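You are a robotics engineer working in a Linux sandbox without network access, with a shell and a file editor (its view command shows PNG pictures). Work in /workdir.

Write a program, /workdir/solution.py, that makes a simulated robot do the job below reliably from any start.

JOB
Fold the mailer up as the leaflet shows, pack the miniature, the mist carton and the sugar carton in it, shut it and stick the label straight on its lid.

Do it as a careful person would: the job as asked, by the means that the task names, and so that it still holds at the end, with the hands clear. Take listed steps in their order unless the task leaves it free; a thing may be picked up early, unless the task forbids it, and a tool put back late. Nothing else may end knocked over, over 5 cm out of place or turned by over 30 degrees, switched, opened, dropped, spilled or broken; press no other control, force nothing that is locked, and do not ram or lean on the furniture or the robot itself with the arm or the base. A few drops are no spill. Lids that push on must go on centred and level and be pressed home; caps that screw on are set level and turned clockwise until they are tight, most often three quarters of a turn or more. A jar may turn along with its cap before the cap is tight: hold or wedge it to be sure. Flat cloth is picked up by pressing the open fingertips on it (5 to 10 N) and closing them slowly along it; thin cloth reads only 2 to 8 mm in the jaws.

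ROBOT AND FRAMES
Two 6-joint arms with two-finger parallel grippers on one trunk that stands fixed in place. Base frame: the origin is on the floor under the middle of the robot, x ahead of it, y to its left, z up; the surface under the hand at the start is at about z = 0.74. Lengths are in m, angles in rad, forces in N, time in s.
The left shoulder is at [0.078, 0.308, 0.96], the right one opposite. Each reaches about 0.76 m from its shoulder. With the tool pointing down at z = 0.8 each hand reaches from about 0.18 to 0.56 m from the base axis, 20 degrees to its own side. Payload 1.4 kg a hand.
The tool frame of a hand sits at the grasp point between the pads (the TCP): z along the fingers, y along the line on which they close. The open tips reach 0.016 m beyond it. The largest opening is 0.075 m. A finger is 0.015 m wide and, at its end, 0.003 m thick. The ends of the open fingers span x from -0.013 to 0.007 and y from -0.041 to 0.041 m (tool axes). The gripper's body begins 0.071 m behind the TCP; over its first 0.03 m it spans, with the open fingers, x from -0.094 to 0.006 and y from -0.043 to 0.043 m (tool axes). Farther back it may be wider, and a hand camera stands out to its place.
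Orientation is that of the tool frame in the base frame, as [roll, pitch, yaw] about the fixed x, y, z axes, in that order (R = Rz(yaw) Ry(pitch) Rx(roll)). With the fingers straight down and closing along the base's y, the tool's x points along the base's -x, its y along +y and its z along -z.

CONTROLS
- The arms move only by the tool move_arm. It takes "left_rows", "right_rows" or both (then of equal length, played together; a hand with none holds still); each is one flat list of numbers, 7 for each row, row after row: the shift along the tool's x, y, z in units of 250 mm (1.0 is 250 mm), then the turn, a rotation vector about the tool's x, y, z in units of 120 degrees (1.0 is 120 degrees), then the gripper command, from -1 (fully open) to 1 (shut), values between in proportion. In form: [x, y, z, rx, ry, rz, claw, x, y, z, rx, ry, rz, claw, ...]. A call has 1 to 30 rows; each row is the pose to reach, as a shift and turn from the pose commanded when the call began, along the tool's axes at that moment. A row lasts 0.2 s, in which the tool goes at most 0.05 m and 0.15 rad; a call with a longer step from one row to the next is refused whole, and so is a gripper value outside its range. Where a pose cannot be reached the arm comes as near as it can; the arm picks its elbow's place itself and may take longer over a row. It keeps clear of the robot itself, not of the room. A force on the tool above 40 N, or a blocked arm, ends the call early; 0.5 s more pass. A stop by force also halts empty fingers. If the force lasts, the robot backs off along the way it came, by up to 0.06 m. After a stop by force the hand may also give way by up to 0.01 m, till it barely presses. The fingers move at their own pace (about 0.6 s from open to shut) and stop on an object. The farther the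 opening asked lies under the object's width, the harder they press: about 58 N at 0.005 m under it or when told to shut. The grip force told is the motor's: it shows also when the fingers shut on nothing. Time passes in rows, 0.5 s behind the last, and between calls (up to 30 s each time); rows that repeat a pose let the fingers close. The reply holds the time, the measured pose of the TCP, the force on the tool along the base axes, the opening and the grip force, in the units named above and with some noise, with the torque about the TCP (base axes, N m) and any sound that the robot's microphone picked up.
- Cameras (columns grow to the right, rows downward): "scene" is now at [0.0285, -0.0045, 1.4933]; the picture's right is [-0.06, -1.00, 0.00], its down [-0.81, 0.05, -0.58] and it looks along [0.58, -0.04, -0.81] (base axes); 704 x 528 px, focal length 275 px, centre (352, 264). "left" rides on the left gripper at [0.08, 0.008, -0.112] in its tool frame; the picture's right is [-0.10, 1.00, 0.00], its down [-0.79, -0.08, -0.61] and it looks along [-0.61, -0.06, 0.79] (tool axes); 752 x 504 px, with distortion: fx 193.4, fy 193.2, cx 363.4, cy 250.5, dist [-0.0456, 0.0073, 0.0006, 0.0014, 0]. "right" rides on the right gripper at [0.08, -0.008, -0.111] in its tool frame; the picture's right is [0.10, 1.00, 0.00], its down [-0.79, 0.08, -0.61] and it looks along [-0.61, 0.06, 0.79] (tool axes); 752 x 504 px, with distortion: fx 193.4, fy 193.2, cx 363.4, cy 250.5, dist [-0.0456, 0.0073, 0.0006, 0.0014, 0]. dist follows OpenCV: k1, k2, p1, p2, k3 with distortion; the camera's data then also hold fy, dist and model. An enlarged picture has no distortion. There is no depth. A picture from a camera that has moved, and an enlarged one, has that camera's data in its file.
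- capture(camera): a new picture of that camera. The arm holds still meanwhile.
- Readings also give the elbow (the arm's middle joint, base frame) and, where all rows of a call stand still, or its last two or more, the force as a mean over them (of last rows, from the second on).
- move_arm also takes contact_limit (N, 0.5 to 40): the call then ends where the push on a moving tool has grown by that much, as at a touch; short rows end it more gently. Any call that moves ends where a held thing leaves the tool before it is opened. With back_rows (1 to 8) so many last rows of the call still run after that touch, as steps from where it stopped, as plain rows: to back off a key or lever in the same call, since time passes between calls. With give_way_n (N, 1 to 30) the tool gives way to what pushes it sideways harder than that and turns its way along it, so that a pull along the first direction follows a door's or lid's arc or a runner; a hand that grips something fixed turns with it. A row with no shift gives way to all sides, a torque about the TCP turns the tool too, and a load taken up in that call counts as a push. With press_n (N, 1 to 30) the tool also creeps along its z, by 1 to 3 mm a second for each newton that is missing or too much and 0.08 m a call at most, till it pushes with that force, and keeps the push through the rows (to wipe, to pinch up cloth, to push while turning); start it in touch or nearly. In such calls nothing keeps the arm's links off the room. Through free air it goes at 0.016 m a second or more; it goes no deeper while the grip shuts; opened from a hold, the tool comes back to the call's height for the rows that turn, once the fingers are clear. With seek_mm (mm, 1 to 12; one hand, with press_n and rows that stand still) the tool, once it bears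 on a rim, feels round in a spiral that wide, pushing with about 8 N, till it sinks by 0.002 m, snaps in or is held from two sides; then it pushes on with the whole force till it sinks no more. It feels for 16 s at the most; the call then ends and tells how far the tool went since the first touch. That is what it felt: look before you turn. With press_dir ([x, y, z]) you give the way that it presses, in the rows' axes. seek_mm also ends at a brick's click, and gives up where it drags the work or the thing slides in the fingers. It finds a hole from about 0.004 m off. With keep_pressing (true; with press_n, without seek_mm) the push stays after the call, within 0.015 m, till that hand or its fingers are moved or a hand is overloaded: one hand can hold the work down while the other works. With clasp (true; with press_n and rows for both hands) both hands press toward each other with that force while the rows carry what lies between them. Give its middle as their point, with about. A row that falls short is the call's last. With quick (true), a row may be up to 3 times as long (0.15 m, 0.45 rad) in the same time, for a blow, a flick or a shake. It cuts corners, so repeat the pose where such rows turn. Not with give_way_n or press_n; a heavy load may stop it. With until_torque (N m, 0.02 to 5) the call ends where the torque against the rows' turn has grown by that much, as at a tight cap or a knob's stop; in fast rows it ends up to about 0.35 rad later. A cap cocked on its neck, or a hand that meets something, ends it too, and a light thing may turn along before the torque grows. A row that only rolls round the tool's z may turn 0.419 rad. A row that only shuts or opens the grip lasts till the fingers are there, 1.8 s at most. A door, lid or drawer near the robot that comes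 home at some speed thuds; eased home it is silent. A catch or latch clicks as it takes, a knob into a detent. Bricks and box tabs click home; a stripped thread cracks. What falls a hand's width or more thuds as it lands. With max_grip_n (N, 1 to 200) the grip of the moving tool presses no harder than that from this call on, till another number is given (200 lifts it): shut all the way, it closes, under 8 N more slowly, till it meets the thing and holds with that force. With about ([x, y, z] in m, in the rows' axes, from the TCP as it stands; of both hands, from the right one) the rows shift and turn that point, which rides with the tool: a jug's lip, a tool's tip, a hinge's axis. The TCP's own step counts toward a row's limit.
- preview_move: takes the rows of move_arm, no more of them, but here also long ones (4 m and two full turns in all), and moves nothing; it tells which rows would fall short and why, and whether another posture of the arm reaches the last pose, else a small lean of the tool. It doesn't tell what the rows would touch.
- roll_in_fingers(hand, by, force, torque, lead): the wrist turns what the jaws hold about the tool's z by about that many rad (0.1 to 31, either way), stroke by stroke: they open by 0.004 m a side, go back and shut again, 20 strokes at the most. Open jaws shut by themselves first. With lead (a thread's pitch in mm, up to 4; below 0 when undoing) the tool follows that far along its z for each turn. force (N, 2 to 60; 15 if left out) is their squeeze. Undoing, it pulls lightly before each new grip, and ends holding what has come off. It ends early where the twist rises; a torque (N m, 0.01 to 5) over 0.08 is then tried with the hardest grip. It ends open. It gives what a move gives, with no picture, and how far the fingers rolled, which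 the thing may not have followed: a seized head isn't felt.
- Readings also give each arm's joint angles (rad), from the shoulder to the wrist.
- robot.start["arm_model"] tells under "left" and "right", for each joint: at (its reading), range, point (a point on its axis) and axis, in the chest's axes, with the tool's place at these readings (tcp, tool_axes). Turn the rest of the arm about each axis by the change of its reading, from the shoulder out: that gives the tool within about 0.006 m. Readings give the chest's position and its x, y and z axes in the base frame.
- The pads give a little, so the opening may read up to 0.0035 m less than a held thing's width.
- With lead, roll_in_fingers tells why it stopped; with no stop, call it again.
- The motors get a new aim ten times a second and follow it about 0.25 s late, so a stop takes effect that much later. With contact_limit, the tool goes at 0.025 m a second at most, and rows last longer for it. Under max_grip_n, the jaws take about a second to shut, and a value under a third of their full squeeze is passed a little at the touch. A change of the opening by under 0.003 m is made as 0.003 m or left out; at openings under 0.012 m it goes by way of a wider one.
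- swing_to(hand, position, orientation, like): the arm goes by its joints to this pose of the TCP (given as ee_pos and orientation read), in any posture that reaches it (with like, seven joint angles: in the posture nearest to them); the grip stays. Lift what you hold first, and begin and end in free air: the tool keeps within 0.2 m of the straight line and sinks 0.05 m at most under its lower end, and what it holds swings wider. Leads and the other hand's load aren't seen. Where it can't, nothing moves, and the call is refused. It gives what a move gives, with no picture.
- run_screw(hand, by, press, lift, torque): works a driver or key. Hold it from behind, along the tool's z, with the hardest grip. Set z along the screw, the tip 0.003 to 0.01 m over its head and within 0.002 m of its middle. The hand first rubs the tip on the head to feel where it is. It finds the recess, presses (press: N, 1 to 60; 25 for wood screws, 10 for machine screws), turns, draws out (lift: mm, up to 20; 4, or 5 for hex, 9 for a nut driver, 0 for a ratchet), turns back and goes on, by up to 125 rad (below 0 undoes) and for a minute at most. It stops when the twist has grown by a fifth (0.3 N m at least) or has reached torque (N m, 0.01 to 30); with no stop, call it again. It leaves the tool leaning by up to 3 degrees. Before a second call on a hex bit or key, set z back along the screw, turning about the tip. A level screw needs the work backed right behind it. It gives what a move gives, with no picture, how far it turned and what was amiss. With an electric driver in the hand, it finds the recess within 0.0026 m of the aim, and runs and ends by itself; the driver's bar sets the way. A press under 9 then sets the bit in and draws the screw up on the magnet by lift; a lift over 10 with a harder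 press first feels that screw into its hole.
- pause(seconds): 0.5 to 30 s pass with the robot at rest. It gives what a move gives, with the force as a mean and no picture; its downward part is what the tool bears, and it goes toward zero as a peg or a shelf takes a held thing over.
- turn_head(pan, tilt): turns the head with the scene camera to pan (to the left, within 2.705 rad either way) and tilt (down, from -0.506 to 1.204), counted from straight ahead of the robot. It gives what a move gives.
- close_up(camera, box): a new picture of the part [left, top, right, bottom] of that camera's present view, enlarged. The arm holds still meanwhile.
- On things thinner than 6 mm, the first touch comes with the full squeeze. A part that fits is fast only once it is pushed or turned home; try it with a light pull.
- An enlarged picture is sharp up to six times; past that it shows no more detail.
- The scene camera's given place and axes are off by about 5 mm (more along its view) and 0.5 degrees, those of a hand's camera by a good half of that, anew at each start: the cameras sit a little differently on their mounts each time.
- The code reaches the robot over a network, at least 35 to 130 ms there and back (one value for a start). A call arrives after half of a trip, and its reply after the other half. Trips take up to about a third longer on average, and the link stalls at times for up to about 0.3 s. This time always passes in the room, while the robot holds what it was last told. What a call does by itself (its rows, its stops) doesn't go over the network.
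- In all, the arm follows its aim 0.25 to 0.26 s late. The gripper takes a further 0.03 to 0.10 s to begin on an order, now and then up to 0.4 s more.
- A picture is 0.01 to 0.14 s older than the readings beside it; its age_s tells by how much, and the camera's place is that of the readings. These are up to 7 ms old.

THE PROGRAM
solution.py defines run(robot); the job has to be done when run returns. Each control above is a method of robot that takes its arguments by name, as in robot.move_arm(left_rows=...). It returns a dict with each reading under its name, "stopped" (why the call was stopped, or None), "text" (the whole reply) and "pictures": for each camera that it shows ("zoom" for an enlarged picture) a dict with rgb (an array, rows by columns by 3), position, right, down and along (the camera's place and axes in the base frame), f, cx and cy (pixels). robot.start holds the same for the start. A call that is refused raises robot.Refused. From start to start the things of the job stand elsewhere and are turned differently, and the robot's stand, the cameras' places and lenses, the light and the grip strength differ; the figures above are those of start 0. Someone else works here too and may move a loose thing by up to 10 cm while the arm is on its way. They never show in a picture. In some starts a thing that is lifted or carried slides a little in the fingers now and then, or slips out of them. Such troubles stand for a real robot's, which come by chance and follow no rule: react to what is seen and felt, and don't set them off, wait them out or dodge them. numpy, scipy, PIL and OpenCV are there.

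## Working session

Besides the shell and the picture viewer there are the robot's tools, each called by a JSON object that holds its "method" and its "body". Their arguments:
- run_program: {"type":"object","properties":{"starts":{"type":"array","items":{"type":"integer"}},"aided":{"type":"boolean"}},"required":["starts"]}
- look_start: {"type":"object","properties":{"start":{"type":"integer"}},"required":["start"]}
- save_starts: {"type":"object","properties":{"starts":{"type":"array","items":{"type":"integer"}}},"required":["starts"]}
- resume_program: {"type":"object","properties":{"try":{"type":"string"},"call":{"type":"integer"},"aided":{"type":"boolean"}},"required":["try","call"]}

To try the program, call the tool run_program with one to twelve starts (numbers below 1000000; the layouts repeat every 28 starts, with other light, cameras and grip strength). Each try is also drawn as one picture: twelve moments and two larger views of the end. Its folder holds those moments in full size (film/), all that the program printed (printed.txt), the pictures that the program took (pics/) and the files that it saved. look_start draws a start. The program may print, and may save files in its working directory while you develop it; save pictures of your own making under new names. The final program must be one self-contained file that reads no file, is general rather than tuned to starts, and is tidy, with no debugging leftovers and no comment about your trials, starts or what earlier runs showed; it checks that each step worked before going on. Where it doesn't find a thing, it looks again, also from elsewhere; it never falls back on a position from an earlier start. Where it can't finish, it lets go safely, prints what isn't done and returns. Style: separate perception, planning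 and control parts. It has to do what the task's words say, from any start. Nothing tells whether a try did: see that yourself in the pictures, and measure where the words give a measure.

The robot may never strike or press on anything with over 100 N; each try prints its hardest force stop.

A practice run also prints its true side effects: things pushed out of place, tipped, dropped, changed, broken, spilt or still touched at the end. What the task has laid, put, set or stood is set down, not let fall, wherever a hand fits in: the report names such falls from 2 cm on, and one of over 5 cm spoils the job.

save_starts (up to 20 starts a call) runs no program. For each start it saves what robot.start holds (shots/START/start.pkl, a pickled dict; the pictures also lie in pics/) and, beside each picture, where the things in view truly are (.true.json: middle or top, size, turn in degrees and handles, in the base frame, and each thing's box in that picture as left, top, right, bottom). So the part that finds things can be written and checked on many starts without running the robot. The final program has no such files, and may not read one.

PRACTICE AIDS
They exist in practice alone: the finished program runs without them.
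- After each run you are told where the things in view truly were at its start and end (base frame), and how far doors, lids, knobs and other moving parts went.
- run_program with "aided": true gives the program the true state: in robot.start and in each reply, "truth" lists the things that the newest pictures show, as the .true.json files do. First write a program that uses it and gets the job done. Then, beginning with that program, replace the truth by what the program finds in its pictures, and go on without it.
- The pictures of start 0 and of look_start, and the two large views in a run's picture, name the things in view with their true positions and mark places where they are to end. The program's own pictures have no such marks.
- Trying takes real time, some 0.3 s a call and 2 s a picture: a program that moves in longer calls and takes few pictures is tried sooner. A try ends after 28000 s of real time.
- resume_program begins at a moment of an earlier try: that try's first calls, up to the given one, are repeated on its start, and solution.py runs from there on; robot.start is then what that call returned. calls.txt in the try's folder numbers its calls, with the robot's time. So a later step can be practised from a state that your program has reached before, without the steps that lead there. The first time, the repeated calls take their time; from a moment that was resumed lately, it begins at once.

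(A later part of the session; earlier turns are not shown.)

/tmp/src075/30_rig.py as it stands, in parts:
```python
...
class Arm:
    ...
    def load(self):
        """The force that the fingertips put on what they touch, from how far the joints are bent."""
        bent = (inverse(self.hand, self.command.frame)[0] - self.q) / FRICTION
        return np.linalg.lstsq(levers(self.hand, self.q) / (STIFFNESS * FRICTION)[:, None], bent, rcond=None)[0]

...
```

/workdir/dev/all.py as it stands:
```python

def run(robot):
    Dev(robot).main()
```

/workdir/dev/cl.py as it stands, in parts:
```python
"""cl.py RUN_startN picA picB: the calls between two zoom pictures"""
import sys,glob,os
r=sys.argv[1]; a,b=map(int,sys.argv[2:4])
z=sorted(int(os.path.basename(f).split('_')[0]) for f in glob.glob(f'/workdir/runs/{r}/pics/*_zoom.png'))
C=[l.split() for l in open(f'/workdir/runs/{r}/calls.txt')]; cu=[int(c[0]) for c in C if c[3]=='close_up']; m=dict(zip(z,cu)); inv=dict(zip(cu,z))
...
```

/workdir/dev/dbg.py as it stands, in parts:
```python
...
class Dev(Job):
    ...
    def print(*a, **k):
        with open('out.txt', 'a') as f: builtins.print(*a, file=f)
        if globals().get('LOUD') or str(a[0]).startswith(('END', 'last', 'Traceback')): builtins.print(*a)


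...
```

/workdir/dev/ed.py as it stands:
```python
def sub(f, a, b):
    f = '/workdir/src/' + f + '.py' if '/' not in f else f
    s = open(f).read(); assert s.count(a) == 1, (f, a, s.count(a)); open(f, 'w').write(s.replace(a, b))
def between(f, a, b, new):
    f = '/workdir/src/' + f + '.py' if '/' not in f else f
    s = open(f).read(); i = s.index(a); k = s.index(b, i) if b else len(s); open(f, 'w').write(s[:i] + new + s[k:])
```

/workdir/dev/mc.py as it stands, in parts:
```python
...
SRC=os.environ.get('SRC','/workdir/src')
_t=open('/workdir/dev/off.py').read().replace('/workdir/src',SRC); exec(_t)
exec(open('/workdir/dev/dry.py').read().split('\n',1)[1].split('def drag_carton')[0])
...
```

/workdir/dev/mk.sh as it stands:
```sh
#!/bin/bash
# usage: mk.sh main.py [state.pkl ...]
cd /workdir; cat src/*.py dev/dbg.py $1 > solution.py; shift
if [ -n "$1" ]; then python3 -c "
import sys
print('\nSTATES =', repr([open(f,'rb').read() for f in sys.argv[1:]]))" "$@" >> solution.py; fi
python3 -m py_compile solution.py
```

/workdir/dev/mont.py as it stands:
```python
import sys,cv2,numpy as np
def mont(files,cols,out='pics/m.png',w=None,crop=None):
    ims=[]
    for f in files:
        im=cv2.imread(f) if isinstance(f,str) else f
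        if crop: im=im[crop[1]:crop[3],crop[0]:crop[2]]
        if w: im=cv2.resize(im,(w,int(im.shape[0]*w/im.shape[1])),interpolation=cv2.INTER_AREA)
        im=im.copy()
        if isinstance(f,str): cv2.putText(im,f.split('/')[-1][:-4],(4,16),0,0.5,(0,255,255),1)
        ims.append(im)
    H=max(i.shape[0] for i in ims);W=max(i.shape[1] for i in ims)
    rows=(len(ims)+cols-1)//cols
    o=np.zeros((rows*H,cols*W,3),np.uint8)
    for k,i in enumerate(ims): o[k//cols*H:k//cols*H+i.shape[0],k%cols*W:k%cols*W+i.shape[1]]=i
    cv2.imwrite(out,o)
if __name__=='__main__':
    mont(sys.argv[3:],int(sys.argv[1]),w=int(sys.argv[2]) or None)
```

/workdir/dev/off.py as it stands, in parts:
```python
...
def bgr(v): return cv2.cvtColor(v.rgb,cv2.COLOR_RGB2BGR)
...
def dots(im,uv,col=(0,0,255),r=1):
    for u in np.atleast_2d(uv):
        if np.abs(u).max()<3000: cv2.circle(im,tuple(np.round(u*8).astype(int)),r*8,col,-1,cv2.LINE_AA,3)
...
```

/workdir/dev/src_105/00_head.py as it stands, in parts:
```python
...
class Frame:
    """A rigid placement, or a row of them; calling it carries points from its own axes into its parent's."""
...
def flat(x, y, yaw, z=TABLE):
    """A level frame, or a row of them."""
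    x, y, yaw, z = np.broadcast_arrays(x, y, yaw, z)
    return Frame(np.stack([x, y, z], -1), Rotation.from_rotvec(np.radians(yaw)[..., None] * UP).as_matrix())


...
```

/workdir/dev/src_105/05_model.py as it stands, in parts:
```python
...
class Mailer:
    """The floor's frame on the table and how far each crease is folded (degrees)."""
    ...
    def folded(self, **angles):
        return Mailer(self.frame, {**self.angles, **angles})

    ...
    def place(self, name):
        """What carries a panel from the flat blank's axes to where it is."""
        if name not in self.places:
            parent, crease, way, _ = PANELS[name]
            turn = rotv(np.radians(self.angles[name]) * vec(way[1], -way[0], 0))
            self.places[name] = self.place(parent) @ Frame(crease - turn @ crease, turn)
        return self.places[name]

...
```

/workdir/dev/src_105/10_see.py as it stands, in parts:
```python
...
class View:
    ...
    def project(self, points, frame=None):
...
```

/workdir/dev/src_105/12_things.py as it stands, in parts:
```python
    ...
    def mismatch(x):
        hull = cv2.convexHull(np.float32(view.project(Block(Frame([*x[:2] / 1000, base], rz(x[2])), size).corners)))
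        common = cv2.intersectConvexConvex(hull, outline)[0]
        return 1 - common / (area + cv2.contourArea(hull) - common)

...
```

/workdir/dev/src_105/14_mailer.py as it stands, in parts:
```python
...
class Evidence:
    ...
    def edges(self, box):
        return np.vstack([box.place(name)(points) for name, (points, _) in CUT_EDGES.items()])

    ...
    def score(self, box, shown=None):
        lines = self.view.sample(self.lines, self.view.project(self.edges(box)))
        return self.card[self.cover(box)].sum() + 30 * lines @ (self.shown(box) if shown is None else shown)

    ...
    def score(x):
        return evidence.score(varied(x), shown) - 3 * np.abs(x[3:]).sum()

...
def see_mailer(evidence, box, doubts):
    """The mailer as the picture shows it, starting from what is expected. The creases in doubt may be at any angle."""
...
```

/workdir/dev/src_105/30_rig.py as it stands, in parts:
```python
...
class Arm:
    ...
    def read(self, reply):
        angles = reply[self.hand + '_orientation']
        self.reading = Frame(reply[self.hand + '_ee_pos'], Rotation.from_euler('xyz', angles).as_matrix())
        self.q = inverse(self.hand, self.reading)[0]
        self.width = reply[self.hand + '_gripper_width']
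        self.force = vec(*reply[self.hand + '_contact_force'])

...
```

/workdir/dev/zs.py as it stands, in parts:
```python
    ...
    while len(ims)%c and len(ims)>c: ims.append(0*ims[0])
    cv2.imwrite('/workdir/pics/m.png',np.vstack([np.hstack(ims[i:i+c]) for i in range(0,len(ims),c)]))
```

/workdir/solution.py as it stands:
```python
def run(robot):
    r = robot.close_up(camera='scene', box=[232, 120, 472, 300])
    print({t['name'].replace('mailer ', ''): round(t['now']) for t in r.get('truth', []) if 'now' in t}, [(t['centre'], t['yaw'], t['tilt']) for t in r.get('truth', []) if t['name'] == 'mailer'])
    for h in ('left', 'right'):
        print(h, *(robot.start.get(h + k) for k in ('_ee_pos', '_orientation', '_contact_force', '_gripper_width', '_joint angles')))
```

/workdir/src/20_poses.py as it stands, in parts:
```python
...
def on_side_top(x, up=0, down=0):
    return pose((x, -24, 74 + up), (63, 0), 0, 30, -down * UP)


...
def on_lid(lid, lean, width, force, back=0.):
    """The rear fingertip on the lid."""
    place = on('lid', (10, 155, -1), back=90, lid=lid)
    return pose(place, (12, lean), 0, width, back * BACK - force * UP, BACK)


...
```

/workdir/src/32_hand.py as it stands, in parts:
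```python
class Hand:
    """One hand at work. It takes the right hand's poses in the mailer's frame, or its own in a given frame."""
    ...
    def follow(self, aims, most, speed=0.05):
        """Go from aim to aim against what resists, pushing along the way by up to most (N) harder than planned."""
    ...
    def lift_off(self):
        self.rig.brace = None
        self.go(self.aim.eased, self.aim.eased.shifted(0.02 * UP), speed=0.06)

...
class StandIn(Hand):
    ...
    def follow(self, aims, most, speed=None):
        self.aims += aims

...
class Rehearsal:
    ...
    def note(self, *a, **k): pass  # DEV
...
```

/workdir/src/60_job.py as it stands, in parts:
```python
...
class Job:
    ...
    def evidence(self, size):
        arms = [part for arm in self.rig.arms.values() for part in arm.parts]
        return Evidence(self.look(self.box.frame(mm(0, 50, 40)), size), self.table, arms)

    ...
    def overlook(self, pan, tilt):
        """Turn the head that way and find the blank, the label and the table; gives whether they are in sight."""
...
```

```bash
cd /workdir; cat > dev/rp.py <<'E'
"""replay(run) -> Job with table and tint from an unaided run's pictures; ev(j, n) -> Evidence of zoom picture n"""
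exec(open('/workdir/dev/off.py').read())
def pic(png):
    j=json.load(open(png[:-4]+'.json')); j['rgb']=cv2.cvtColor(cv2.imread(png),cv2.COLOR_BGR2RGB); return j
class Replay:
    Refused=Exception
    def __init__(s,run):
        s.start=pickle.load(open('/workdir/shots/0/start.pkl','rb')); s.dir=f'/workdir/runs/{run}/pics/'
        for h in HANDS: s.start[h+'_ee_pos']=[0.24,0.52*SIDE[h],1.0]
        s.queue=sorted(glob.glob(s.dir+'*_zoom.png'),key=lambda f:int(os.path.basename(f).split('_')[0]))
    def turn_head(s,**k): return {**s.start,'text':''}
    def capture(s,camera): return {'pictures':{'scene':pic(sorted(glob.glob(s.dir+'*_scene.png'))[1])}}
    def close_up(s,**k): return {'pictures':{'zoom':pic(s.queue.pop(0) if len(s.queue)>1 else s.queue[0])}}
def replay(run):
    j=Job(Replay(run)); j.overlook(0,1.1); return j
def ev(j,n):
    j.rig.robot.queue=[j.rig.robot.dir+f'{n:03d}_zoom.png']; return j.evidence(0.46)
def draw(e,box):
    im=bgr(e.view).copy(); dots(im,e.view.project(e.edges(box)),(0,255,0))
    return np.hstack([im,cv2.cvtColor(np.uint8(127+127*e.card),cv2.COLOR_GRAY2BGR)])
E
cat > /tmp/f.py <<'E'
exec(open('/workdir/dev/rp.py').read())
j=replay('105_start409')
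shape=Mailer(Frame())
for st in STEPS[:14]: shape=shape.folded(**st.usual)
ims=[]
for n in (1028,1110):
    e=ev(j,n); box=Mailer(flat(0.39,0.015,-87),shape.angles)
    for lid,flap,d in ((15,65,['lid']),(65,105,[])):
        s=see_mailer(e,box.folded(lid=lid,flap=flap,wingL=100,wingR=100),d)
        print(n,lid,s.frame.p,round(s.frame.yaw),{k:round(s.angles[k]) for k in ('lid','flap','wingL','wingR')},round(e.score(s)),round(e.mismatch(s),2),on('flap',(0,265,1.5),**s.angles).round())
        ims.append(draw(e,s)[150:450,150:550])
cv2.imwrite('/workdir/pics/m.png',np.hstack(ims))
E
python3 /tmp/f.py; grep -B6 -A3 "MIS 0.24" runs/098_start326/out.txt | cut -c1-120;  grep -B2 -A1 "MIS 0.1[56]" runs/087_start174/out.txt | cut -c1-120
```

```text
1028 15 [0.3894 0.017  0.74  ] -86 {'lid': 41, 'flap': 65, 'wingL': 100, 'wingR': 100} 30584 0.02 [  0. -72. 119.]
1028 65 [0.3899 0.017  0.74  ] -86 {'lid': 66, 'flap': 105, 'wingL': 100, 'wingR': 100} 31303 0.02 [  0. -45.  44.]
1110 15 [0.4054 0.0278 0.74  ] -77 {'lid': 34, 'flap': 65, 'wingL': 88, 'wingR': 100} 31924 0.02 [  0. -65. 132.]
1110 65 [0.4054 0.0278 0.74  ] -77 {'lid': 58, 'flap': 105, 'wingL': 93, 'wingR': 100} 31886 0.02 [  0. -48.  56.]
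   lag/extra  -2/-0.1 2/0.2 -6/-0.4 1/-0.1 -1/-0.5 1/-0.3 4/0.1 2/0.5 6/-1.0 10/-1.0 10/-1.0 19/-1.0 19/-1.0 19/-1.0
 992 tucked R(e -8,26,18 L -0,3,-2 w72) Lid=17 Fl=65 
shutting the lid: the flap does not go in
 1003 obs Fl~48
 1010 SEARCH
 1012 SEARCH
 1014 obs MIS 0.24
 1015 obs Lid~20 Fl~15
== 13 shutting the lid state1015 t=1081
 1018 obs Fl~15
 1037 SEARCH
 1039 SEARCH
 1041 obs MIS 0.16
 1042 obs Lid~24 Fl~9
--
 1118 SEARCH
 1120 SEARCH
 1122 obs MIS 0.15
 1123 obs Lid~24 Fl~74
```

View /workdir/pics/m.png

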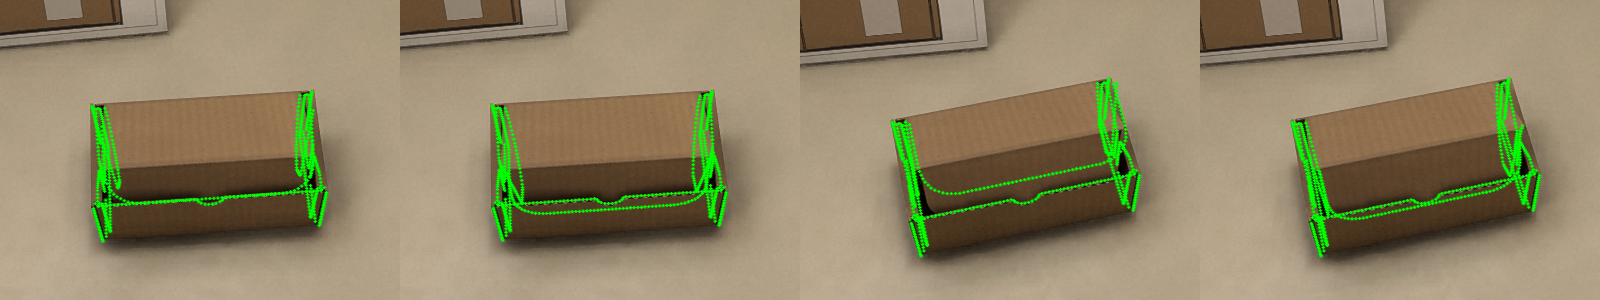

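```bash
cd /workdir; cat > /tmp/e4.py <<'E'
exec(open('/workdir/dev/ed.py').read())
between('40_fold',"    hand.go(on_lid(63, 22, 54, 5, 2.5), speed=0.04)","def move_by_wall","""    hand.go(on_lid(63, 20, 52, 5, 2.5), speed=0.04)
    hand.job.note('astride', hand)
    hand.go(on_lid(65, 3, 52, 6), on_lid(67, 3, 72, 6), speed=0.04)
    hand.job.note('67', hand)
    holder.lift_off()
    holder.go(on_side_top(120, 30), speed=0.06)
    press_lid(hand)


def press_lid(hand):
    \"\"\"Push the lid home, once more if the fingertip slides off its place.\"\"\"
    for _ in range(2):
        hand.follow([on_lid(lid, 3, 72, 7) for lid in (76, 83, 90)], 5)
        hand.go(on_lid(90, 3, 72, 12), on_lid(90, 3, 72, 18), speed=0.04)
        hand.job.note('home', hand)
        home = np.linalg.norm(hand.lag) < 0.012
        hand.lift_off()
        if home:
            break
        hand.go(on_lid(55, 3, 72, 0), speed=0.06)


""")
E
python3 /tmp/e4.py; grep -h " home " runs/0{87,97,98}*/out.txt runs/10*/out.txt | cut -c1-60 | awk '{print $4}' | tr '\n' ' '; sh dev/mk.sh dev/all.py
```

```text
2,6,-6 0,9,-7 1,12,-6 2,10,-7 4,8,-7 3,8,-6 3,8,-6 2,7,-6 2,6,-7 3,10,-8 2,9,-7 4,7,-6 4,8,-6 3,7,-6 3,11,-7 4,9,-6 2,7,-7 1,5,-6 2,9,-6 1,10,-7 3,10,-7 1,10,-7 -1,13,-7 4,7,-6 1,3,-6 
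```

{"method": "run_program", "body": {"starts": [412,417,405,154,409,312,428,429,430,432,434,435], "aided": true}}

```text
start 412: the program ran to its end; ended at 1246 s after 1145 calls; force stops 0; side effects: none; picture: runs/109_start412/film.png
truly, at the start (base frame, m): mailer middle [0.503, -0.191, 0.741], turned 142.0 degrees; miniature middle [0.365, 0.171, 0.75], turned 4.0 degrees; mailer inside top [0.501, -0.194, 0.743], turned 142.0 degrees; mist carton middle [0.551, 0.236, 0.748], turned 65.0 degrees; sugar carton middle [0.545, 0.107, 0.748], turned -154.0 degrees; label middle [0.446, -0.566, 0.815], turned -66.0 degrees; mailer right back ear middle [0.368, -0.184, 0.741], turned to 0.0 degrees (shut 90.0, open 0.0); mailer right lid wing middle [0.322, -0.249, 0.741], turned to 0.0 degrees (shut 90.0, open 0.0); mailer right outer wall middle [0.404, -0.112, 0.741], turned to -0.0 degrees (shut 90.0, open 0.0); mailer right wall top middle [0.375, -0.089, 0.741], turned to -0.0 degrees (shut 90.0, open 0.0); mailer back wall middle [0.454, -0.254, 0.741], turned to -0.0 degrees (shut 90.0, open 0.0); mailer lid middle [0.405, -0.315, 0.741], turned to -0.0 degrees (shut 90.0, open 0.0); mailer right inner wall middle [0.347, -0.067, 0.741], turned to -0.0 degrees (shut 90.0, open 0.0); mailer tuck flap middle [0.359, -0.374, 0.741], turned to -0.0 degrees (shut 90.0, open 0.0); mailer right front ear middle [0.466, -0.061, 0.741], turned to -0.0 degrees (shut 90.0, open 0.0); mailer left lid wing middle [0.489, -0.38, 0.741], turned to 0.0 degrees (shut 90.0, open 0.0)
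truly, at the end (base frame, m): sugar carton middle [0.389, -0.017, 0.788], turned 100.0 degrees; label middle [0.398, -0.013, 0.809], turned -81.0 degrees; label feeder middle [0.492, -0.545, 0.777], turned -66.0 degrees
truly, parts that move: mailer right back ear turns from 90 (shut) to 0 (open) degrees: 0 at the start, 0 to 165.8 on the way, 89.4 at the end; mailer right lid wing turns from 90 (shut) to 0 (open) degrees: 0 at the start, 0 to 172 on the way, 100.2 at the end; mailer right outer wall turns from 90 (shut) to 0 (open) degrees: -0 at the start, -0 to 90.3 on the way, 89.6 at the end; mailer right wall top turns from 90 (shut) to 0 (open) degrees: -0 at the start, -0.1 to 99.3 on the way, 82.3 at the end; mailer back wall turns from 90 (shut) to 0 (open) degrees: -0 at the start, -0.1 to 91.2 on the way, 91.1 at the end; mailer lid turns from 90 (shut) to 0 (open) degrees: -0 at the start, -42.7 to 91.5 on the way, 91.5 at the end; mailer right inner wall turns from 90 (shut) to 0 (open) degrees: -0 at the start, -0 to 110.3 on the way, 97 at the end; mailer tuck flap turns from 90 (shut) to 0 (open) degrees: -0 at the start, -3.3 to 114.8 on the way, 88.1 at the end
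last state 1145 t 1245.6

start 417: the program ran to its end; ended at 1335 s after 1269 calls; force stops 0; side effects: none; picture: runs/109_start417/film.png
truly, at the start (base frame, m): mailer middle [0.448, 0.048, 0.741], turned -37.0 degrees; miniature middle [0.331, 0.373, 0.75], turned 97.0 degrees; mailer inside top [0.45, 0.051, 0.743], turned -37.0 degrees; mist carton middle [0.606, 0.375, 0.748], turned 53.0 degrees; sugar carton middle [0.516, 0.405, 0.748], turned 73.0 degrees; label middle [0.345, -0.246, 0.815], turned -105.0 degrees; label feeder middle [0.393, -0.259, 0.777], turned -105.0 degrees; mailer right front ear middle [0.489, -0.081, 0.741], turned to -0.0 degrees (shut 90.0, open 0.0); mailer left inner wall middle [0.288, 0.168, 0.741], turned to -0.0 degrees (shut 90.0, open 0.0); mailer front wall middle [0.4, -0.016, 0.741], turned to -0.0 degrees (shut 90.0, open 0.0)
truly, at the end (base frame, m): mailer middle [0.301, 0.162, 0.741], turned -104.0 degrees; miniature middle [0.331, 0.373, 0.75], turned 97.0 degrees; mailer inside top [0.305, 0.161, 0.743], turned -104.0 degrees; mist carton middle [0.432, 0.488, 0.748], turned 60.0 degrees; sugar carton middle [0.525, 0.463, 0.748], turned 91.0 degrees; label middle [0.345, -0.246, 0.815], turned -105.0 degrees; mailer left wall top middle [0.323, 0.25, 0.809], turned to 81.8 degrees (shut 90.0, open 0.0); mailer left front ear middle [0.277, 0.261, 0.779], turned to 89.2 degrees (shut 90.0, open 0.0); mailer left lid wing middle [0.392, 0.249, 0.849], turned to 0.6 degrees (shut 90.0, open 0.0); mailer left outer wall middle [0.324, 0.253, 0.775], turned to 89.6 degrees (shut 90.0, open 0.0); mailer left inner wall middle [0.322, 0.246, 0.777], turned to 97.5 degrees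 (shut 90.0, open 0.0); mailer left back ear middle [0.35, 0.243, 0.774], turned to 89.4 degrees (shut 90.0, open 0.0); label feeder middle [0.393, -0.259, 0.777], turned -105.0 degrees; mailer front wall middle [0.238, 0.178, 0.769], turned to 56.1 degrees (shut 90.0, open 0.0); mailer tuck flap middle [0.397, 0.138, 0.917], turned to -1.3 degrees (shut 90.0, open 0.0); mailer lid middle [0.367, 0.146, 0.849], turned to -22.0 degrees (shut 90.0, open 0.0)
truly, parts that move: mailer right front ear turns from 90 (shut) to 0 (open) degrees: -0 at the start, -28.8 to 150.3 on the way, 72.3 at the end; mailer left inner wall turns from 90 (shut) to 0 (open) degrees: -0 at the start, -0 to 110.3 on the way, 97.5 at the end; mailer front wall turns from 90 (shut) to 0 (open) degrees: -0 at the start, -0 to 147.4 on the way, 56.1 at the end; mailer left lid wing turns from 90 (shut) to 0 (open) degrees: 0 at the start, 0 to 0.7 on the way, 0.6 at the end; mailer left outer wall turns from 90 (shut) to 0 (open) degrees: -0 at the start, -5 to 90.2 on the way, 89.6 at the end; mailer left back ear turns from 90 (shut) to 0 (open) degrees: 0 at the start, 0 to 164.1 on the way, 89.4 at the end; mailer left wall top turns from 90 (shut) to 0 (open) degrees: -0 at the start, -0.2 to 98.3 on the way, 81.8 at the end; mailer back wall turns from 90 (shut) to 0 (open) degrees: -0 at the start, -0.3 to 87.6 on the way, 87.6 at the end
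END: the step "the right wall" does not succeed
last state 1269 t 1334.3

start 405: the program ran to its end; ended at 1301 s after 1140 calls; force stops 0; side effects: none; picture: runs/109_start405/film.png
truly, at the start (base frame, m): mailer middle [0.528, -0.081, 0.741], turned 136.0 degrees; miniature middle [0.613, 0.236, 0.75], turned -25.0 degrees; mailer inside top [0.525, -0.084, 0.743], turned 136.0 degrees; mist carton middle [0.6, 0.396, 0.748], turned 134.0 degrees; sugar carton middle [0.415, 0.289, 0.748], turned -25.0 degrees; label middle [0.441, -0.363, 0.815], turned -94.0 degrees; mailer right lid wing middle [0.341, -0.119, 0.741], turned to 0.0 degrees (shut 90.0, open 0.0); mailer right back ear middle [0.394, -0.06, 0.741], turned to 0.0 degrees (shut 90.0, open 0.0); mailer lid middle [0.417, -0.194, 0.741], turned to -0.0 degrees (shut 90.0, open 0.0); mailer tuck flap middle [0.364, -0.247, 0.741], turned to -0.0 degrees (shut 90.0, open 0.0); mailer back wall middle [0.471, -0.138, 0.741], turned to -0.0 degrees (shut 90.0, open 0.0); mailer right outer wall middle [0.437, 0.008, 0.741], turned to -0.0 degrees (shut 90.0, open 0.0); mailer right wall top middle [0.411, 0.034, 0.741], turned to -0.0 degrees (shut 90.0, open 0.0); mailer right inner wall middle [0.385, 0.059, 0.741], turned to -0.0 degrees (shut 90.0, open 0.0); mailer left lid wing middle [0.493, -0.268, 0.741], turned to 0.0 degrees (shut 90.0, open 0.0); mailer left back ear middle [0.551, -0.214, 0.741], turned to 0.0 degrees (shut 90.0, open 0.0)
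truly, at the end (base frame, m): mailer middle [0.408, -0.022, 0.741], turned -90.0 degrees; sugar carton middle [0.408, -0.022, 0.788], turned -89.0 degrees; label middle [0.407, -0.027, 0.808], turned -90.0 degrees; label feeder middle [0.491, -0.367, 0.777], turned -94.0 degrees
truly, parts that move: mailer right lid wing turns from 90 (shut) to 0 (open) degrees: 0 at the start, 0 to 172 on the way, 102.3 at the end; mailer right back ear turns from 90 (shut) to 0 (open) degrees: 0 at the start, 0 to 164.3 on the way, 89.4 at the end; mailer lid turns from 90 (shut) to 0 (open) degrees: -0 at the start, -45.5 to 91.5 on the way, 91.5 at the end; mailer tuck flap turns from 90 (shut) to 0 (open) degrees: -0 at the start, -3.3 to 114.8 on the way, 88.1 at the end; mailer back wall turns from 90 (shut) to 0 (open) degrees: -0 at the start, -0 to 91.2 on the way, 91.1 at the end; mailer right outer wall turns from 90 (shut) to 0 (open) degrees: -0 at the start, -0 to 90 on the way, 89.6 at the end; mailer right wall top turns from 90 (shut) to 0 (open) degrees: -0 at the start, -0.1 to 98.1 on the way, 82.5 at the end; mailer right inner wall turns from 90 (shut) to 0 (open) degrees: -0 at the start, -0 to 110.2 on the way, 96.9 at the end
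last state 1140 t 1301.3

start 154: the program ran to its end; ended at 1255 s after 1213 calls; force stops 0; side effects: none; picture: runs/109_start154/film.png
truly, at the start (base frame, m): mailer middle [0.388, -0.042, 0.741], turned -101.0 degrees; miniature middle [0.346, 0.261, 0.75], turned 169.0 degrees; mailer inside top [0.392, -0.042, 0.743], turned -101.0 degrees; mist carton middle [0.539, 0.128, 0.748], turned -150.0 degrees; sugar carton middle [0.463, 0.273, 0.748], turned 73.0 degrees; label middle [0.547, -0.418, 0.815], turned -63.0 degrees; mailer left inner wall middle [0.427, 0.154, 0.741], turned to -0.0 degrees (shut 90.0, open 0.0); mailer left wall top middle [0.42, 0.119, 0.741], turned to -0.0 degrees (shut 90.0, open 0.0); mailer left front ear middle [0.333, 0.082, 0.741], turned to -0.0 degrees (shut 90.0, open 0.0); mailer left outer wall middle [0.413, 0.083, 0.741], turned to -0.0 degrees (shut 90.0, open 0.0); mailer right front ear middle [0.29, -0.134, 0.741], turned to -0.0 degrees (shut 90.0, open 0.0); mailer right outer wall middle [0.363, -0.166, 0.741], turned to -0.0 degrees (shut 90.0, open 0.0); mailer right wall top middle [0.356, -0.202, 0.741], turned to -0.0 degrees (shut 90.0, open 0.0); mailer front wall middle [0.31, -0.026, 0.741], turned to 0.0 degrees (shut 90.0, open 0.0); mailer right inner wall middle [0.349, -0.238, 0.741], turned to -0.0 degrees (shut 90.0, open 0.0); mailer left back ear middle [0.486, 0.051, 0.741], turned to 0.0 degrees (shut 90.0, open 0.0)
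truly, at the end (base frame, m): sugar carton middle [0.396, 0.0, 0.788], turned 100.0 degrees; label middle [0.402, -0.005, 0.808], turned -81.0 degrees; label feeder middle [0.591, -0.395, 0.777], turned -63.0 degrees
truly, parts that move: mailer left inner wall turns from 90 (shut) to 0 (open) degrees: -0 at the start, -0 to 110.4 on the way, 84.7 at the end; mailer left wall top turns from 90 (shut) to 0 (open) degrees: -0 at the start, -0.1 to 98.7 on the way, 94.7 at the end; mailer left front ear turns from 90 (shut) to 0 (open) degrees: -0 at the start, -27.9 to 154 on the way, 89.4 at the end; mailer left outer wall turns from 90 (shut) to 0 (open) degrees: -0 at the start, -4.7 to 90.3 on the way, 89.6 at the end; mailer right front ear turns from 90 (shut) to 0 (open) degrees: -0 at the start, -27.9 to 154.8 on the way, 89.4 at the end; mailer right outer wall turns from 90 (shut) to 0 (open) degrees: -0 at the start, -0 to 90.4 on the way, 89.6 at the end; mailer right wall top turns from 90 (shut) to 0 (open) degrees: -0 at the start, -0.1 to 98.8 on the way, 94.2 at the end; mailer front wall turns from 90 (shut) to 0 (open) degrees: 0 at the start, 0 to 146.9 on the way, 89.2 at the end
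last state 1213 t 1255.1

start 409: the program ran to its end; ended at 1414 s after 1278 calls; force stops 0; side effects: none; picture: runs/109_start409/film.png
truly, at the start (base frame, m): mailer middle [0.29, -0.065, 0.741], turned -95.0 degrees; miniature middle [0.416, 0.206, 0.75], turned -114.0 degrees; mailer inside top [0.294, -0.065, 0.743], turned -95.0 degrees; mist carton middle [0.286, 0.259, 0.748], turned -9.0 degrees; sugar carton middle [0.22, 0.12, 0.748], turned 94.0 degrees; label middle [0.299, -0.44, 0.815], turned -81.0 degrees; mailer right back ear middle [0.359, -0.181, 0.741], turned to 0.0 degrees (shut 90.0, open 0.0); mailer right outer wall middle [0.279, -0.191, 0.741], turned to -0.0 degrees (shut 90.0, open 0.0); mailer right lid wing middle [0.438, -0.184, 0.741], turned to 0.0 degrees (shut 90.0, open 0.0); mailer back wall middle [0.37, -0.072, 0.741], turned to -0.0 degrees (shut 90.0, open 0.0); mailer right wall top middle [0.276, -0.228, 0.741], turned to -0.0 degrees (shut 90.0, open 0.0); mailer right inner wall middle [0.273, -0.264, 0.741], turned to -0.0 degrees (shut 90.0, open 0.0); mailer lid middle [0.448, -0.078, 0.741], turned to -0.0 degrees (shut 90.0, open 0.0); mailer left inner wall middle [0.307, 0.134, 0.741], turned to -0.0 degrees (shut 90.0, open 0.0); mailer left wall top middle [0.304, 0.099, 0.741], turned to -0.0 degrees (shut 90.0, open 0.0); mailer right front ear middle [0.203, -0.168, 0.741], turned to -0.0 degrees (shut 90.0, open 0.0)
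truly, at the end (base frame, m): sugar carton middle [0.394, 0.02, 0.788], turned 94.0 degrees; label middle [0.4, 0.013, 0.808], turned -86.0 degrees; label feeder middle [0.348, -0.432, 0.777], turned -81.0 degrees
truly, parts that move: mailer right back ear turns from 90 (shut) to 0 (open) degrees: 0 at the start, 0 to 165.2 on the way, 89.4 at the end; mailer right outer wall turns from 90 (shut) to 0 (open) degrees: -0 at the start, -0 to 90 on the way, 89.6 at the end; mailer right lid wing turns from 90 (shut) to 0 (open) degrees: 0 at the start, 0 to 172 on the way, 100.2 at the end; mailer back wall turns from 90 (shut) to 0 (open) degrees: -0 at the start, -0 to 91.2 on the way, 91.1 at the end; mailer right wall top turns from 90 (shut) to 0 (open) degrees: -0 at the start, -0.1 to 98.2 on the way, 82.3 at the end; mailer right inner wall turns from 90 (shut) to 0 (open) degrees: -0 at the start, -0 to 110.3 on the way, 97 at the end; mailer lid turns from 90 (shut) to 0 (open) degrees: -0 at the start, -46.7 to 91.5 on the way, 91.5 at the end; mailer left inner wall turns from 90 (shut) to 0 (open) degrees: -0 at the start, -0 to 110.2 on the way, 95.8 at the end
last state 1278 t 1413.9

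start 312: the program ran to its end; ended at 1171 s after 1218 calls; force stops 0; side effects: none; picture: runs/109_start312/film.png
truly, at the start (base frame, m): mailer middle [0.42, -0.05, 0.741], turned -95.0 degrees; miniature middle [0.465, 0.323, 0.75], turned -29.0 degrees; mailer inside top [0.424, -0.051, 0.743], turned -95.0 degrees; mist carton middle [0.565, 0.154, 0.748], turned 82.0 degrees; sugar carton middle [0.587, 0.311, 0.748], turned 28.0 degrees; label middle [0.551, -0.352, 0.815], turned -90.0 degrees; mailer right front ear middle [0.332, -0.153, 0.741], turned to -0.0 degrees (shut 90.0, open 0.0); mailer front wall middle [0.341, -0.043, 0.741], turned to -0.0 degrees (shut 90.0, open 0.0); mailer left front ear middle [0.352, 0.067, 0.741], turned to -0.0 degrees (shut 90.0, open 0.0); mailer right outer wall middle [0.409, -0.177, 0.741], turned to -0.0 degrees (shut 90.0, open 0.0); mailer left wall top middle [0.435, 0.113, 0.741], turned to -0.0 degrees (shut 90.0, open 0.0); mailer left inner wall middle [0.439, 0.149, 0.741], turned to -0.0 degrees (shut 90.0, open 0.0); mailer right wall top middle [0.406, -0.213, 0.741], turned to -0.0 degrees (shut 90.0, open 0.0); mailer left outer wall middle [0.432, 0.076, 0.741], turned to -0.0 degrees (shut 90.0, open 0.0); mailer right inner wall middle [0.402, -0.249, 0.741], turned to -0.0 degrees (shut 90.0, open 0.0); mailer right back ear middle [0.489, -0.167, 0.741], turned to 0.0 degrees (shut 90.0, open 0.0)
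truly, at the end (base frame, m): mailer middle [0.36, -0.056, 0.741], turned -49.0 degrees; miniature middle [0.361, -0.059, 0.753], turned -49.0 degrees; mist carton middle [0.359, -0.056, 0.771], turned 130.0 degrees; sugar carton middle [0.355, -0.052, 0.788], turned -50.0 degrees; label middle [0.369, -0.047, 0.835], turned -50.0 degrees; mailer tuck flap middle [0.318, -0.092, 0.851], turned to 58.0 degrees (shut 90.0, open 0.0)
truly, parts that move: mailer right front ear turns from 90 (shut) to 0 (open) degrees: -0 at the start, -26.4 to 156.8 on the way, 89.4 at the end; mailer front wall turns from 90 (shut) to 0 (open) degrees: -0 at the start, -0 to 146 on the way, 90.6 at the end; mailer left front ear turns from 90 (shut) to 0 (open) degrees: -0 at the start, -26.6 to 150.8 on the way, 89.4 at the end; mailer right outer wall turns from 90 (shut) to 0 (open) degrees: -0 at the start, -0 to 90.3 on the way, 89.6 at the end; mailer left wall top turns from 90 (shut) to 0 (open) degrees: -0 at the start, -0.1 to 97.6 on the way, 94.7 at the end; mailer left inner wall turns from 90 (shut) to 0 (open) degrees: -0 at the start, -0 to 110.2 on the way, 84.6 at the end; mailer right wall top turns from 90 (shut) to 0 (open) degrees: -0 at the start, -0.1 to 99.1 on the way, 81.6 at the end; mailer left outer wall turns from 90 (shut) to 0 (open) degrees: -0 at the start, -6.8 to 90.4 on the way, 89.6 at the end
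END: the step "the label" does not succeed
last state 1218 t 1170.9

start 428: the program ran to its end; ended at 1207 s after 1117 calls; force stops 0; side effects: none; picture: runs/109_start428/film.png
truly, at the start (base frame, m): mailer middle [0.329, -0.158, 0.741], turned -113.0 degrees; miniature middle [0.333, 0.326, 0.75], turned -147.0 degrees; mailer inside top [0.333, -0.16, 0.743], turned -113.0 degrees; mist carton middle [0.526, -0.019, 0.748], turned 43.0 degrees; sugar carton middle [0.511, 0.215, 0.748], turned -66.0 degrees; label middle [0.478, -0.415, 0.815], turned -77.0 degrees; mailer back wall middle [0.403, -0.189, 0.741], turned to -0.0 degrees (shut 90.0, open 0.0); mailer right outer wall middle [0.28, -0.275, 0.741], turned to -0.0 degrees (shut 90.0, open 0.0); mailer right back ear middle [0.358, -0.29, 0.741], turned to 0.0 degrees (shut 90.0, open 0.0); mailer left inner wall middle [0.408, 0.026, 0.741], turned to -0.0 degrees (shut 90.0, open 0.0); mailer left front ear middle [0.3, -0.026, 0.741], turned to -0.0 degrees (shut 90.0, open 0.0); mailer front wall middle [0.256, -0.127, 0.741], turned to 0.0 degrees (shut 90.0, open 0.0); mailer left wall top middle [0.394, -0.007, 0.741], turned to -0.0 degrees (shut 90.0, open 0.0); mailer right wall top middle [0.265, -0.309, 0.741], turned to -0.0 degrees (shut 90.0, open 0.0); mailer right front ear middle [0.214, -0.229, 0.741], turned to -0.0 degrees (shut 90.0, open 0.0); mailer left outer wall middle [0.379, -0.041, 0.741], turned to -0.0 degrees (shut 90.0, open 0.0)
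truly, at the end (base frame, m): mailer middle [0.401, -0.017, 0.741], turned -88.0 degrees; sugar carton middle [0.401, -0.009, 0.788], turned -88.0 degrees; label middle [0.404, -0.019, 0.808], turned -89.0 degrees; label feeder middle [0.527, -0.404, 0.777], turned -77.0 degrees
truly, parts that move: mailer back wall turns from 90 (shut) to 0 (open) degrees: -0 at the start, -0.1 to 91.2 on the way, 91.1 at the end; mailer right outer wall turns from 90 (shut) to 0 (open) degrees: -0 at the start, -0 to 90.3 on the way, 89.6 at the end; mailer right back ear turns from 90 (shut) to 0 (open) degrees: 0 at the start, 0 to 161.7 on the way, 89.4 at the end; mailer left inner wall turns from 90 (shut) to 0 (open) degrees: -0 at the start, -0 to 109.6 on the way, 85.2 at the end; mailer left front ear turns from 90 (shut) to 0 (open) degrees: -0 at the start, -32.9 to 152.5 on the way, 89.4 at the end; mailer front wall turns from 90 (shut) to 0 (open) degrees: 0 at the start, 0 to 148.2 on the way, 89.2 at the end; mailer left wall top turns from 90 (shut) to 0 (open) degrees: -0 at the start, -0.1 to 98.9 on the way, 94.1 at the end; mailer right wall top turns from 90 (shut) to 0 (open) degrees: -0 at the start, -0.1 to 99.2 on the way, 81.8 at the end
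last state 1117 t 1207.2

start 429: the program ran to its end; ended at 1257 s after 1097 calls; force stops 0; side effects: none; picture: runs/109_start429/film.png
truly, at the start (base frame, m): mailer middle [0.407, -0.098, 0.741], turned -96.0 degrees; miniature middle [0.366, 0.369, 0.75], turned 95.0 degrees; mailer inside top [0.411, -0.098, 0.743], turned -96.0 degrees; mist carton middle [0.528, 0.111, 0.748], turned 109.0 degrees; sugar carton middle [0.615, 0.227, 0.748], turned 146.0 degrees; label middle [0.493, -0.399, 0.815], turned -69.0 degrees; mailer front wall middle [0.327, -0.089, 0.741], turned to -0.0 degrees (shut 90.0, open 0.0); mailer right front ear middle [0.317, -0.199, 0.741], turned to -0.0 degrees (shut 90.0, open 0.0); mailer right outer wall middle [0.394, -0.224, 0.741], turned to -0.0 degrees (shut 90.0, open 0.0); mailer right wall top middle [0.39, -0.26, 0.741], turned to -0.0 degrees (shut 90.0, open 0.0); mailer left front ear middle [0.34, 0.02, 0.741], turned to -0.0 degrees (shut 90.0, open 0.0); mailer right inner wall middle [0.386, -0.296, 0.741], turned to -0.0 degrees (shut 90.0, open 0.0); mailer back wall middle [0.486, -0.106, 0.741], turned to -0.0 degrees (shut 90.0, open 0.0); mailer right back ear middle [0.473, -0.215, 0.741], turned to 0.0 degrees (shut 90.0, open 0.0); mailer left outer wall middle [0.42, 0.029, 0.741], turned to -0.0 degrees (shut 90.0, open 0.0); mailer left wall top middle [0.424, 0.065, 0.741], turned to -0.0 degrees (shut 90.0, open 0.0)
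truly, at the end (base frame, m): mailer middle [0.422, -0.018, 0.741], turned -91.0 degrees; mailer inside top [0.426, -0.018, 0.743], turned -91.0 degrees; sugar carton middle [0.421, -0.01, 0.788], turned 90.0 degrees; label middle [0.427, -0.017, 0.808], turned -91.0 degrees; label feeder middle [0.54, -0.381, 0.777], turned -69.0 degrees
truly, parts that move: mailer front wall turns from 90 (shut) to 0 (open) degrees: -0 at the start, -0 to 150.7 on the way, 89.2 at the end; mailer right front ear turns from 90 (shut) to 0 (open) degrees: -0 at the start, -42.5 to 157.2 on the way, 89.4 at the end; mailer right outer wall turns from 90 (shut) to 0 (open) degrees: -0 at the start, -0 to 90.3 on the way, 89.6 at the end; mailer right wall top turns from 90 (shut) to 0 (open) degrees: -0 at the start, -0.1 to 99.1 on the way, 82.1 at the end; mailer left front ear turns from 90 (shut) to 0 (open) degrees: -0 at the start, -42.4 to 155.4 on the way, 89.4 at the end; mailer right inner wall turns from 90 (shut) to 0 (open) degrees: -0 at the start, -0 to 109.3 on the way, 97.2 at the end; mailer back wall turns from 90 (shut) to 0 (open) degrees: -0 at the start, -0 to 91.2 on the way, 91.1 at the end; mailer right back ear turns from 90 (shut) to 0 (open) degrees: 0 at the start, 0 to 158.6 on the way, 89.4 at the end
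last state 1097 t 1256.6

start 430: the program ran to its end; ended at 1133 s after 1024 calls; force stops 0; side effects: none; picture: runs/109_start430/film.png
truly, at the start (base frame, m): mailer middle [0.439, -0.134, 0.741], turned -78.0 degrees; miniature middle [0.385, 0.201, 0.75], turned 15.0 degrees; mailer inside top [0.443, -0.133, 0.743], turned -78.0 degrees; mist carton middle [0.488, 0.098, 0.748], turned -52.0 degrees; sugar carton middle [0.575, 0.228, 0.748], turned 60.0 degrees; label middle [0.611, -0.446, 0.815], turned -118.0 degrees; mailer front wall middle [0.361, -0.151, 0.741], turned to 0.0 degrees (shut 90.0, open 0.0); mailer left front ear middle [0.34, -0.042, 0.741], turned to -0.0 degrees (shut 90.0, open 0.0); mailer right front ear middle [0.385, -0.258, 0.741], turned to -0.0 degrees (shut 90.0, open 0.0); mailer left outer wall middle [0.413, -0.01, 0.741], turned to -0.0 degrees (shut 90.0, open 0.0); mailer right outer wall middle [0.465, -0.258, 0.741], turned to -0.0 degrees (shut 90.0, open 0.0); mailer left wall top middle [0.406, 0.026, 0.741], turned to -0.0 degrees (shut 90.0, open 0.0); mailer back wall middle [0.518, -0.118, 0.741], turned to -0.0 degrees (shut 90.0, open 0.0); mailer right wall top middle [0.473, -0.294, 0.741], turned to -0.0 degrees (shut 90.0, open 0.0); mailer left inner wall middle [0.398, 0.061, 0.741], turned to -0.0 degrees (shut 90.0, open 0.0); mailer left back ear middle [0.493, -0.01, 0.741], turned to 0.0 degrees (shut 90.0, open 0.0)
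truly, at the end (base frame, m): mailer middle [0.404, -0.021, 0.741], turned -90.0 degrees; sugar carton middle [0.404, -0.018, 0.788], turned 91.0 degrees; label middle [0.408, -0.022, 0.808], turned -91.0 degrees
truly, parts that move: mailer front wall turns from 90 (shut) to 0 (open) degrees: 0 at the start, 0 to 147 on the way, 89.2 at the end; mailer left front ear turns from 90 (shut) to 0 (open) degrees: -0 at the start, -27.9 to 154.3 on the way, 89.4 at the end; mailer right front ear turns from 90 (shut) to 0 (open) degrees: -0 at the start, -27.9 to 154.1 on the way, 89.4 at the end; mailer left outer wall turns from 90 (shut) to 0 (open) degrees: -0 at the start, -6.1 to 90.4 on the way, 89.6 at the end; mailer right outer wall turns from 90 (shut) to 0 (open) degrees: -0 at the start, -0 to 90.3 on the way, 89.6 at the end; mailer left wall top turns from 90 (shut) to 0 (open) degrees: -0 at the start, -0.1 to 98 on the way, 94.7 at the end; mailer back wall turns from 90 (shut) to 0 (open) degrees: -0 at the start, -0.1 to 91.2 on the way, 91.1 at the end; mailer right wall top turns from 90 (shut) to 0 (open) degrees: -0 at the start, -0.1 to 99.3 on the way, 81.7 at the end
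last state 1024 t 1133.3

start 432: the program ran to its end; ended at 1257 s after 1116 calls; force stops 0; side effects: none; picture: runs/109_start432/film.png
truly, at the start (base frame, m): mailer middle [0.431, -0.013, 0.741], turned -156.0 degrees; miniature middle [0.331, 0.285, 0.75], turned 52.0 degrees; mailer inside top [0.432, -0.017, 0.743], turned -156.0 degrees; mist carton middle [0.57, 0.229, 0.748], turned -79.0 degrees; sugar carton middle [0.447, 0.347, 0.748], turned 77.0 degrees; label middle [0.321, -0.432, 0.815], turned -67.0 degrees; mailer right wall top middle [0.281, -0.079, 0.741], turned to -0.0 degrees (shut 90.0, open 0.0); mailer right inner wall middle [0.248, -0.094, 0.741], turned to -0.0 degrees (shut 90.0, open 0.0); mailer right outer wall middle [0.315, -0.064, 0.741], turned to -0.0 degrees (shut 90.0, open 0.0); mailer right front ear middle [0.298, 0.014, 0.741], turned to -0.0 degrees (shut 90.0, open 0.0); mailer right back ear middle [0.362, -0.129, 0.741], turned to 0.0 degrees (shut 90.0, open 0.0); mailer right lid wing middle [0.397, -0.2, 0.741], turned to 0.0 degrees (shut 90.0, open 0.0); mailer front wall middle [0.399, 0.06, 0.741], turned to -0.0 degrees (shut 90.0, open 0.0); mailer back wall middle [0.463, -0.087, 0.741], turned to -0.0 degrees (shut 90.0, open 0.0); mailer lid middle [0.495, -0.158, 0.741], turned to -0.0 degrees (shut 90.0, open 0.0); mailer left front ear middle [0.5, 0.103, 0.741], turned to -0.0 degrees (shut 90.0, open 0.0)
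truly, at the end (base frame, m): sugar carton middle [0.391, 0.001, 0.788], turned 94.0 degrees; label middle [0.392, -0.001, 0.808], turned -87.0 degrees; label feeder middle [0.367, -0.412, 0.777], turned -67.0 degrees
truly, parts that move: mailer right wall top turns from 90 (shut) to 0 (open) degrees: -0 at the start, -0.1 to 99.3 on the way, 82 at the end; mailer right inner wall turns from 90 (shut) to 0 (open) degrees: -0 at the start, -0 to 106.5 on the way, 97.3 at the end; mailer right outer wall turns from 90 (shut) to 0 (open) degrees: -0 at the start, -0.1 to 90.3 on the way, 89.6 at the end; mailer right front ear turns from 90 (shut) to 0 (open) degrees: -0 at the start, -26.6 to 157.7 on the way, 89.4 at the end; mailer right back ear turns from 90 (shut) to 0 (open) degrees: 0 at the start, 0 to 160.7 on the way, 89.4 at the end; mailer right lid wing turns from 90 (shut) to 0 (open) degrees: 0 at the start, 0 to 172 on the way, 100.5 at the end; mailer front wall turns from 90 (shut) to 0 (open) degrees: -0 at the start, -0 to 146.1 on the way, 89.2 at the end; mailer back wall turns from 90 (shut) to 0 (open) degrees: -0 at the start, -0 to 91.2 on the way, 91.1 at the end
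last state 1116 t 1256.6

start 434: the program ran to its end; ended at 1262 s after 1150 calls; force stops 0; side effects: none; picture: runs/109_start434/film.png
truly, at the start (base frame, m): mailer middle [0.388, -0.042, 0.741], turned -101.0 degrees; miniature middle [0.346, 0.261, 0.75], turned 169.0 degrees; mailer inside top [0.392, -0.042, 0.743], turned -101.0 degrees; mist carton middle [0.539, 0.128, 0.748], turned -150.0 degrees; sugar carton middle [0.463, 0.273, 0.748], turned 73.0 degrees; label middle [0.547, -0.418, 0.815], turned -63.0 degrees; mailer right inner wall middle [0.349, -0.238, 0.741], turned to -0.0 degrees (shut 90.0, open 0.0); mailer right wall top middle [0.356, -0.202, 0.741], turned to -0.0 degrees (shut 90.0, open 0.0); mailer right outer wall middle [0.363, -0.166, 0.741], turned to -0.0 degrees (shut 90.0, open 0.0); label feeder middle [0.591, -0.395, 0.777], turned -63.0 degrees; mailer right front ear middle [0.29, -0.134, 0.741], turned to -0.0 degrees (shut 90.0, open 0.0); mailer right back ear middle [0.443, -0.165, 0.741], turned to 0.0 degrees (shut 90.0, open 0.0); mailer left inner wall middle [0.427, 0.154, 0.741], turned to -0.0 degrees (shut 90.0, open 0.0)
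truly, at the end (base frame, m): mailer middle [0.4, -0.02, 0.741], turned -81.0 degrees; sugar carton middle [0.399, -0.017, 0.788], turned 99.0 degrees; label middle [0.4, -0.024, 0.808], turned -81.0 degrees; label feeder middle [0.591, -0.395, 0.777], turned -63.0 degrees
truly, parts that move: mailer right inner wall turns from 90 (shut) to 0 (open) degrees: -0 at the start, -0 to 110.3 on the way, 97.4 at the end; mailer right wall top turns from 90 (shut) to 0 (open) degrees: -0 at the start, -0.1 to 98.1 on the way, 81.9 at the end; mailer right outer wall turns from 90 (shut) to 0 (open) degrees: -0 at the start, -0 to 90 on the way, 89.6 at the end; mailer right front ear turns from 90 (shut) to 0 (open) degrees: -0 at the start, -27.9 to 156.1 on the way, 89.4 at the end; mailer right back ear turns from 90 (shut) to 0 (open) degrees: 0 at the start, 0 to 160.1 on the way, 89.4 at the end; mailer left inner wall turns from 90 (shut) to 0 (open) degrees: -0 at the start, -0 to 110.4 on the way, 84.6 at the end; mailer right lid wing turns from 90 (shut) to 0 (open) degrees: 0 at the start, 0 to 172 on the way, 102.7 at the end; mailer left outer wall turns from 90 (shut) to 0 (open) degrees: -0 at the start, -5.6 to 90.3 on the way, 89.6 at the end
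last state 1150 t 1261.9

start 435: the program ran to its end; ended at 1054 s after 1000 calls; force stops 0; side effects: none; picture: runs/109_start435/film.png
truly, at the start (base frame, m): mailer middle [0.467, -0.038, 0.741], turned -80.0 degrees; miniature middle [0.458, 0.294, 0.75], turned -175.0 degrees; mailer inside top [0.471, -0.037, 0.743], turned -80.0 degrees; mist carton middle [0.582, 0.298, 0.748], turned 65.0 degrees; sugar carton middle [0.638, 0.41, 0.748], turned -8.0 degrees; label middle [0.384, -0.379, 0.815], turned -93.0 degrees; mailer right front ear middle [0.409, -0.16, 0.741], turned to -0.0 degrees (shut 90.0, open 0.0); mailer front wall middle [0.388, -0.052, 0.741], turned to 0.0 degrees (shut 90.0, open 0.0); mailer right outer wall middle [0.489, -0.163, 0.741], turned to -0.0 degrees (shut 90.0, open 0.0); mailer left front ear middle [0.37, 0.057, 0.741], turned to -0.0 degrees (shut 90.0, open 0.0); mailer right wall top middle [0.495, -0.199, 0.741], turned to -0.0 degrees (shut 90.0, open 0.0); mailer right inner wall middle [0.502, -0.235, 0.741], turned to -0.0 degrees (shut 90.0, open 0.0); mailer left outer wall middle [0.444, 0.087, 0.741], turned to -0.0 degrees (shut 90.0, open 0.0); mailer right back ear middle [0.563, -0.133, 0.741], turned to 0.0 degrees (shut 90.0, open 0.0); mailer back wall middle [0.546, -0.024, 0.741], turned to -0.0 degrees (shut 90.0, open 0.0); label feeder middle [0.434, -0.382, 0.777], turned -93.0 degrees
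truly, at the end (base frame, m): sugar carton middle [0.403, -0.001, 0.788], turned -89.0 degrees; label middle [0.405, -0.015, 0.808], turned -89.0 degrees; label feeder middle [0.434, -0.382, 0.777], turned -93.0 degrees
truly, parts that move: mailer right front ear turns from 90 (shut) to 0 (open) degrees: -0 at the start, -28.9 to 152.7 on the way, 89.4 at the end; mailer front wall turns from 90 (shut) to 0 (open) degrees: 0 at the start, 0 to 147.4 on the way, 89.2 at the end; mailer right outer wall turns from 90 (shut) to 0 (open) degrees: -0 at the start, -0 to 90.3 on the way, 89.6 at the end; mailer left front ear turns from 90 (shut) to 0 (open) degrees: -0 at the start, -29.1 to 153.8 on the way, 89.4 at the end; mailer right wall top turns from 90 (shut) to 0 (open) degrees: -0 at the start, -0 to 99.1 on the way, 82 at the end; mailer right inner wall turns from 90 (shut) to 0 (open) degrees: -0 at the start, -0 to 110.3 on the way, 97.3 at the end; mailer left outer wall turns from 90 (shut) to 0 (open) degrees: -0 at the start, -7 to 90.4 on the way, 89.6 at the end; mailer right back ear turns from 90 (shut) to 0 (open) degrees: 0 at the start, 0 to 162.9 on the way, 89.4 at the end
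last state 1000 t 1053.6
```

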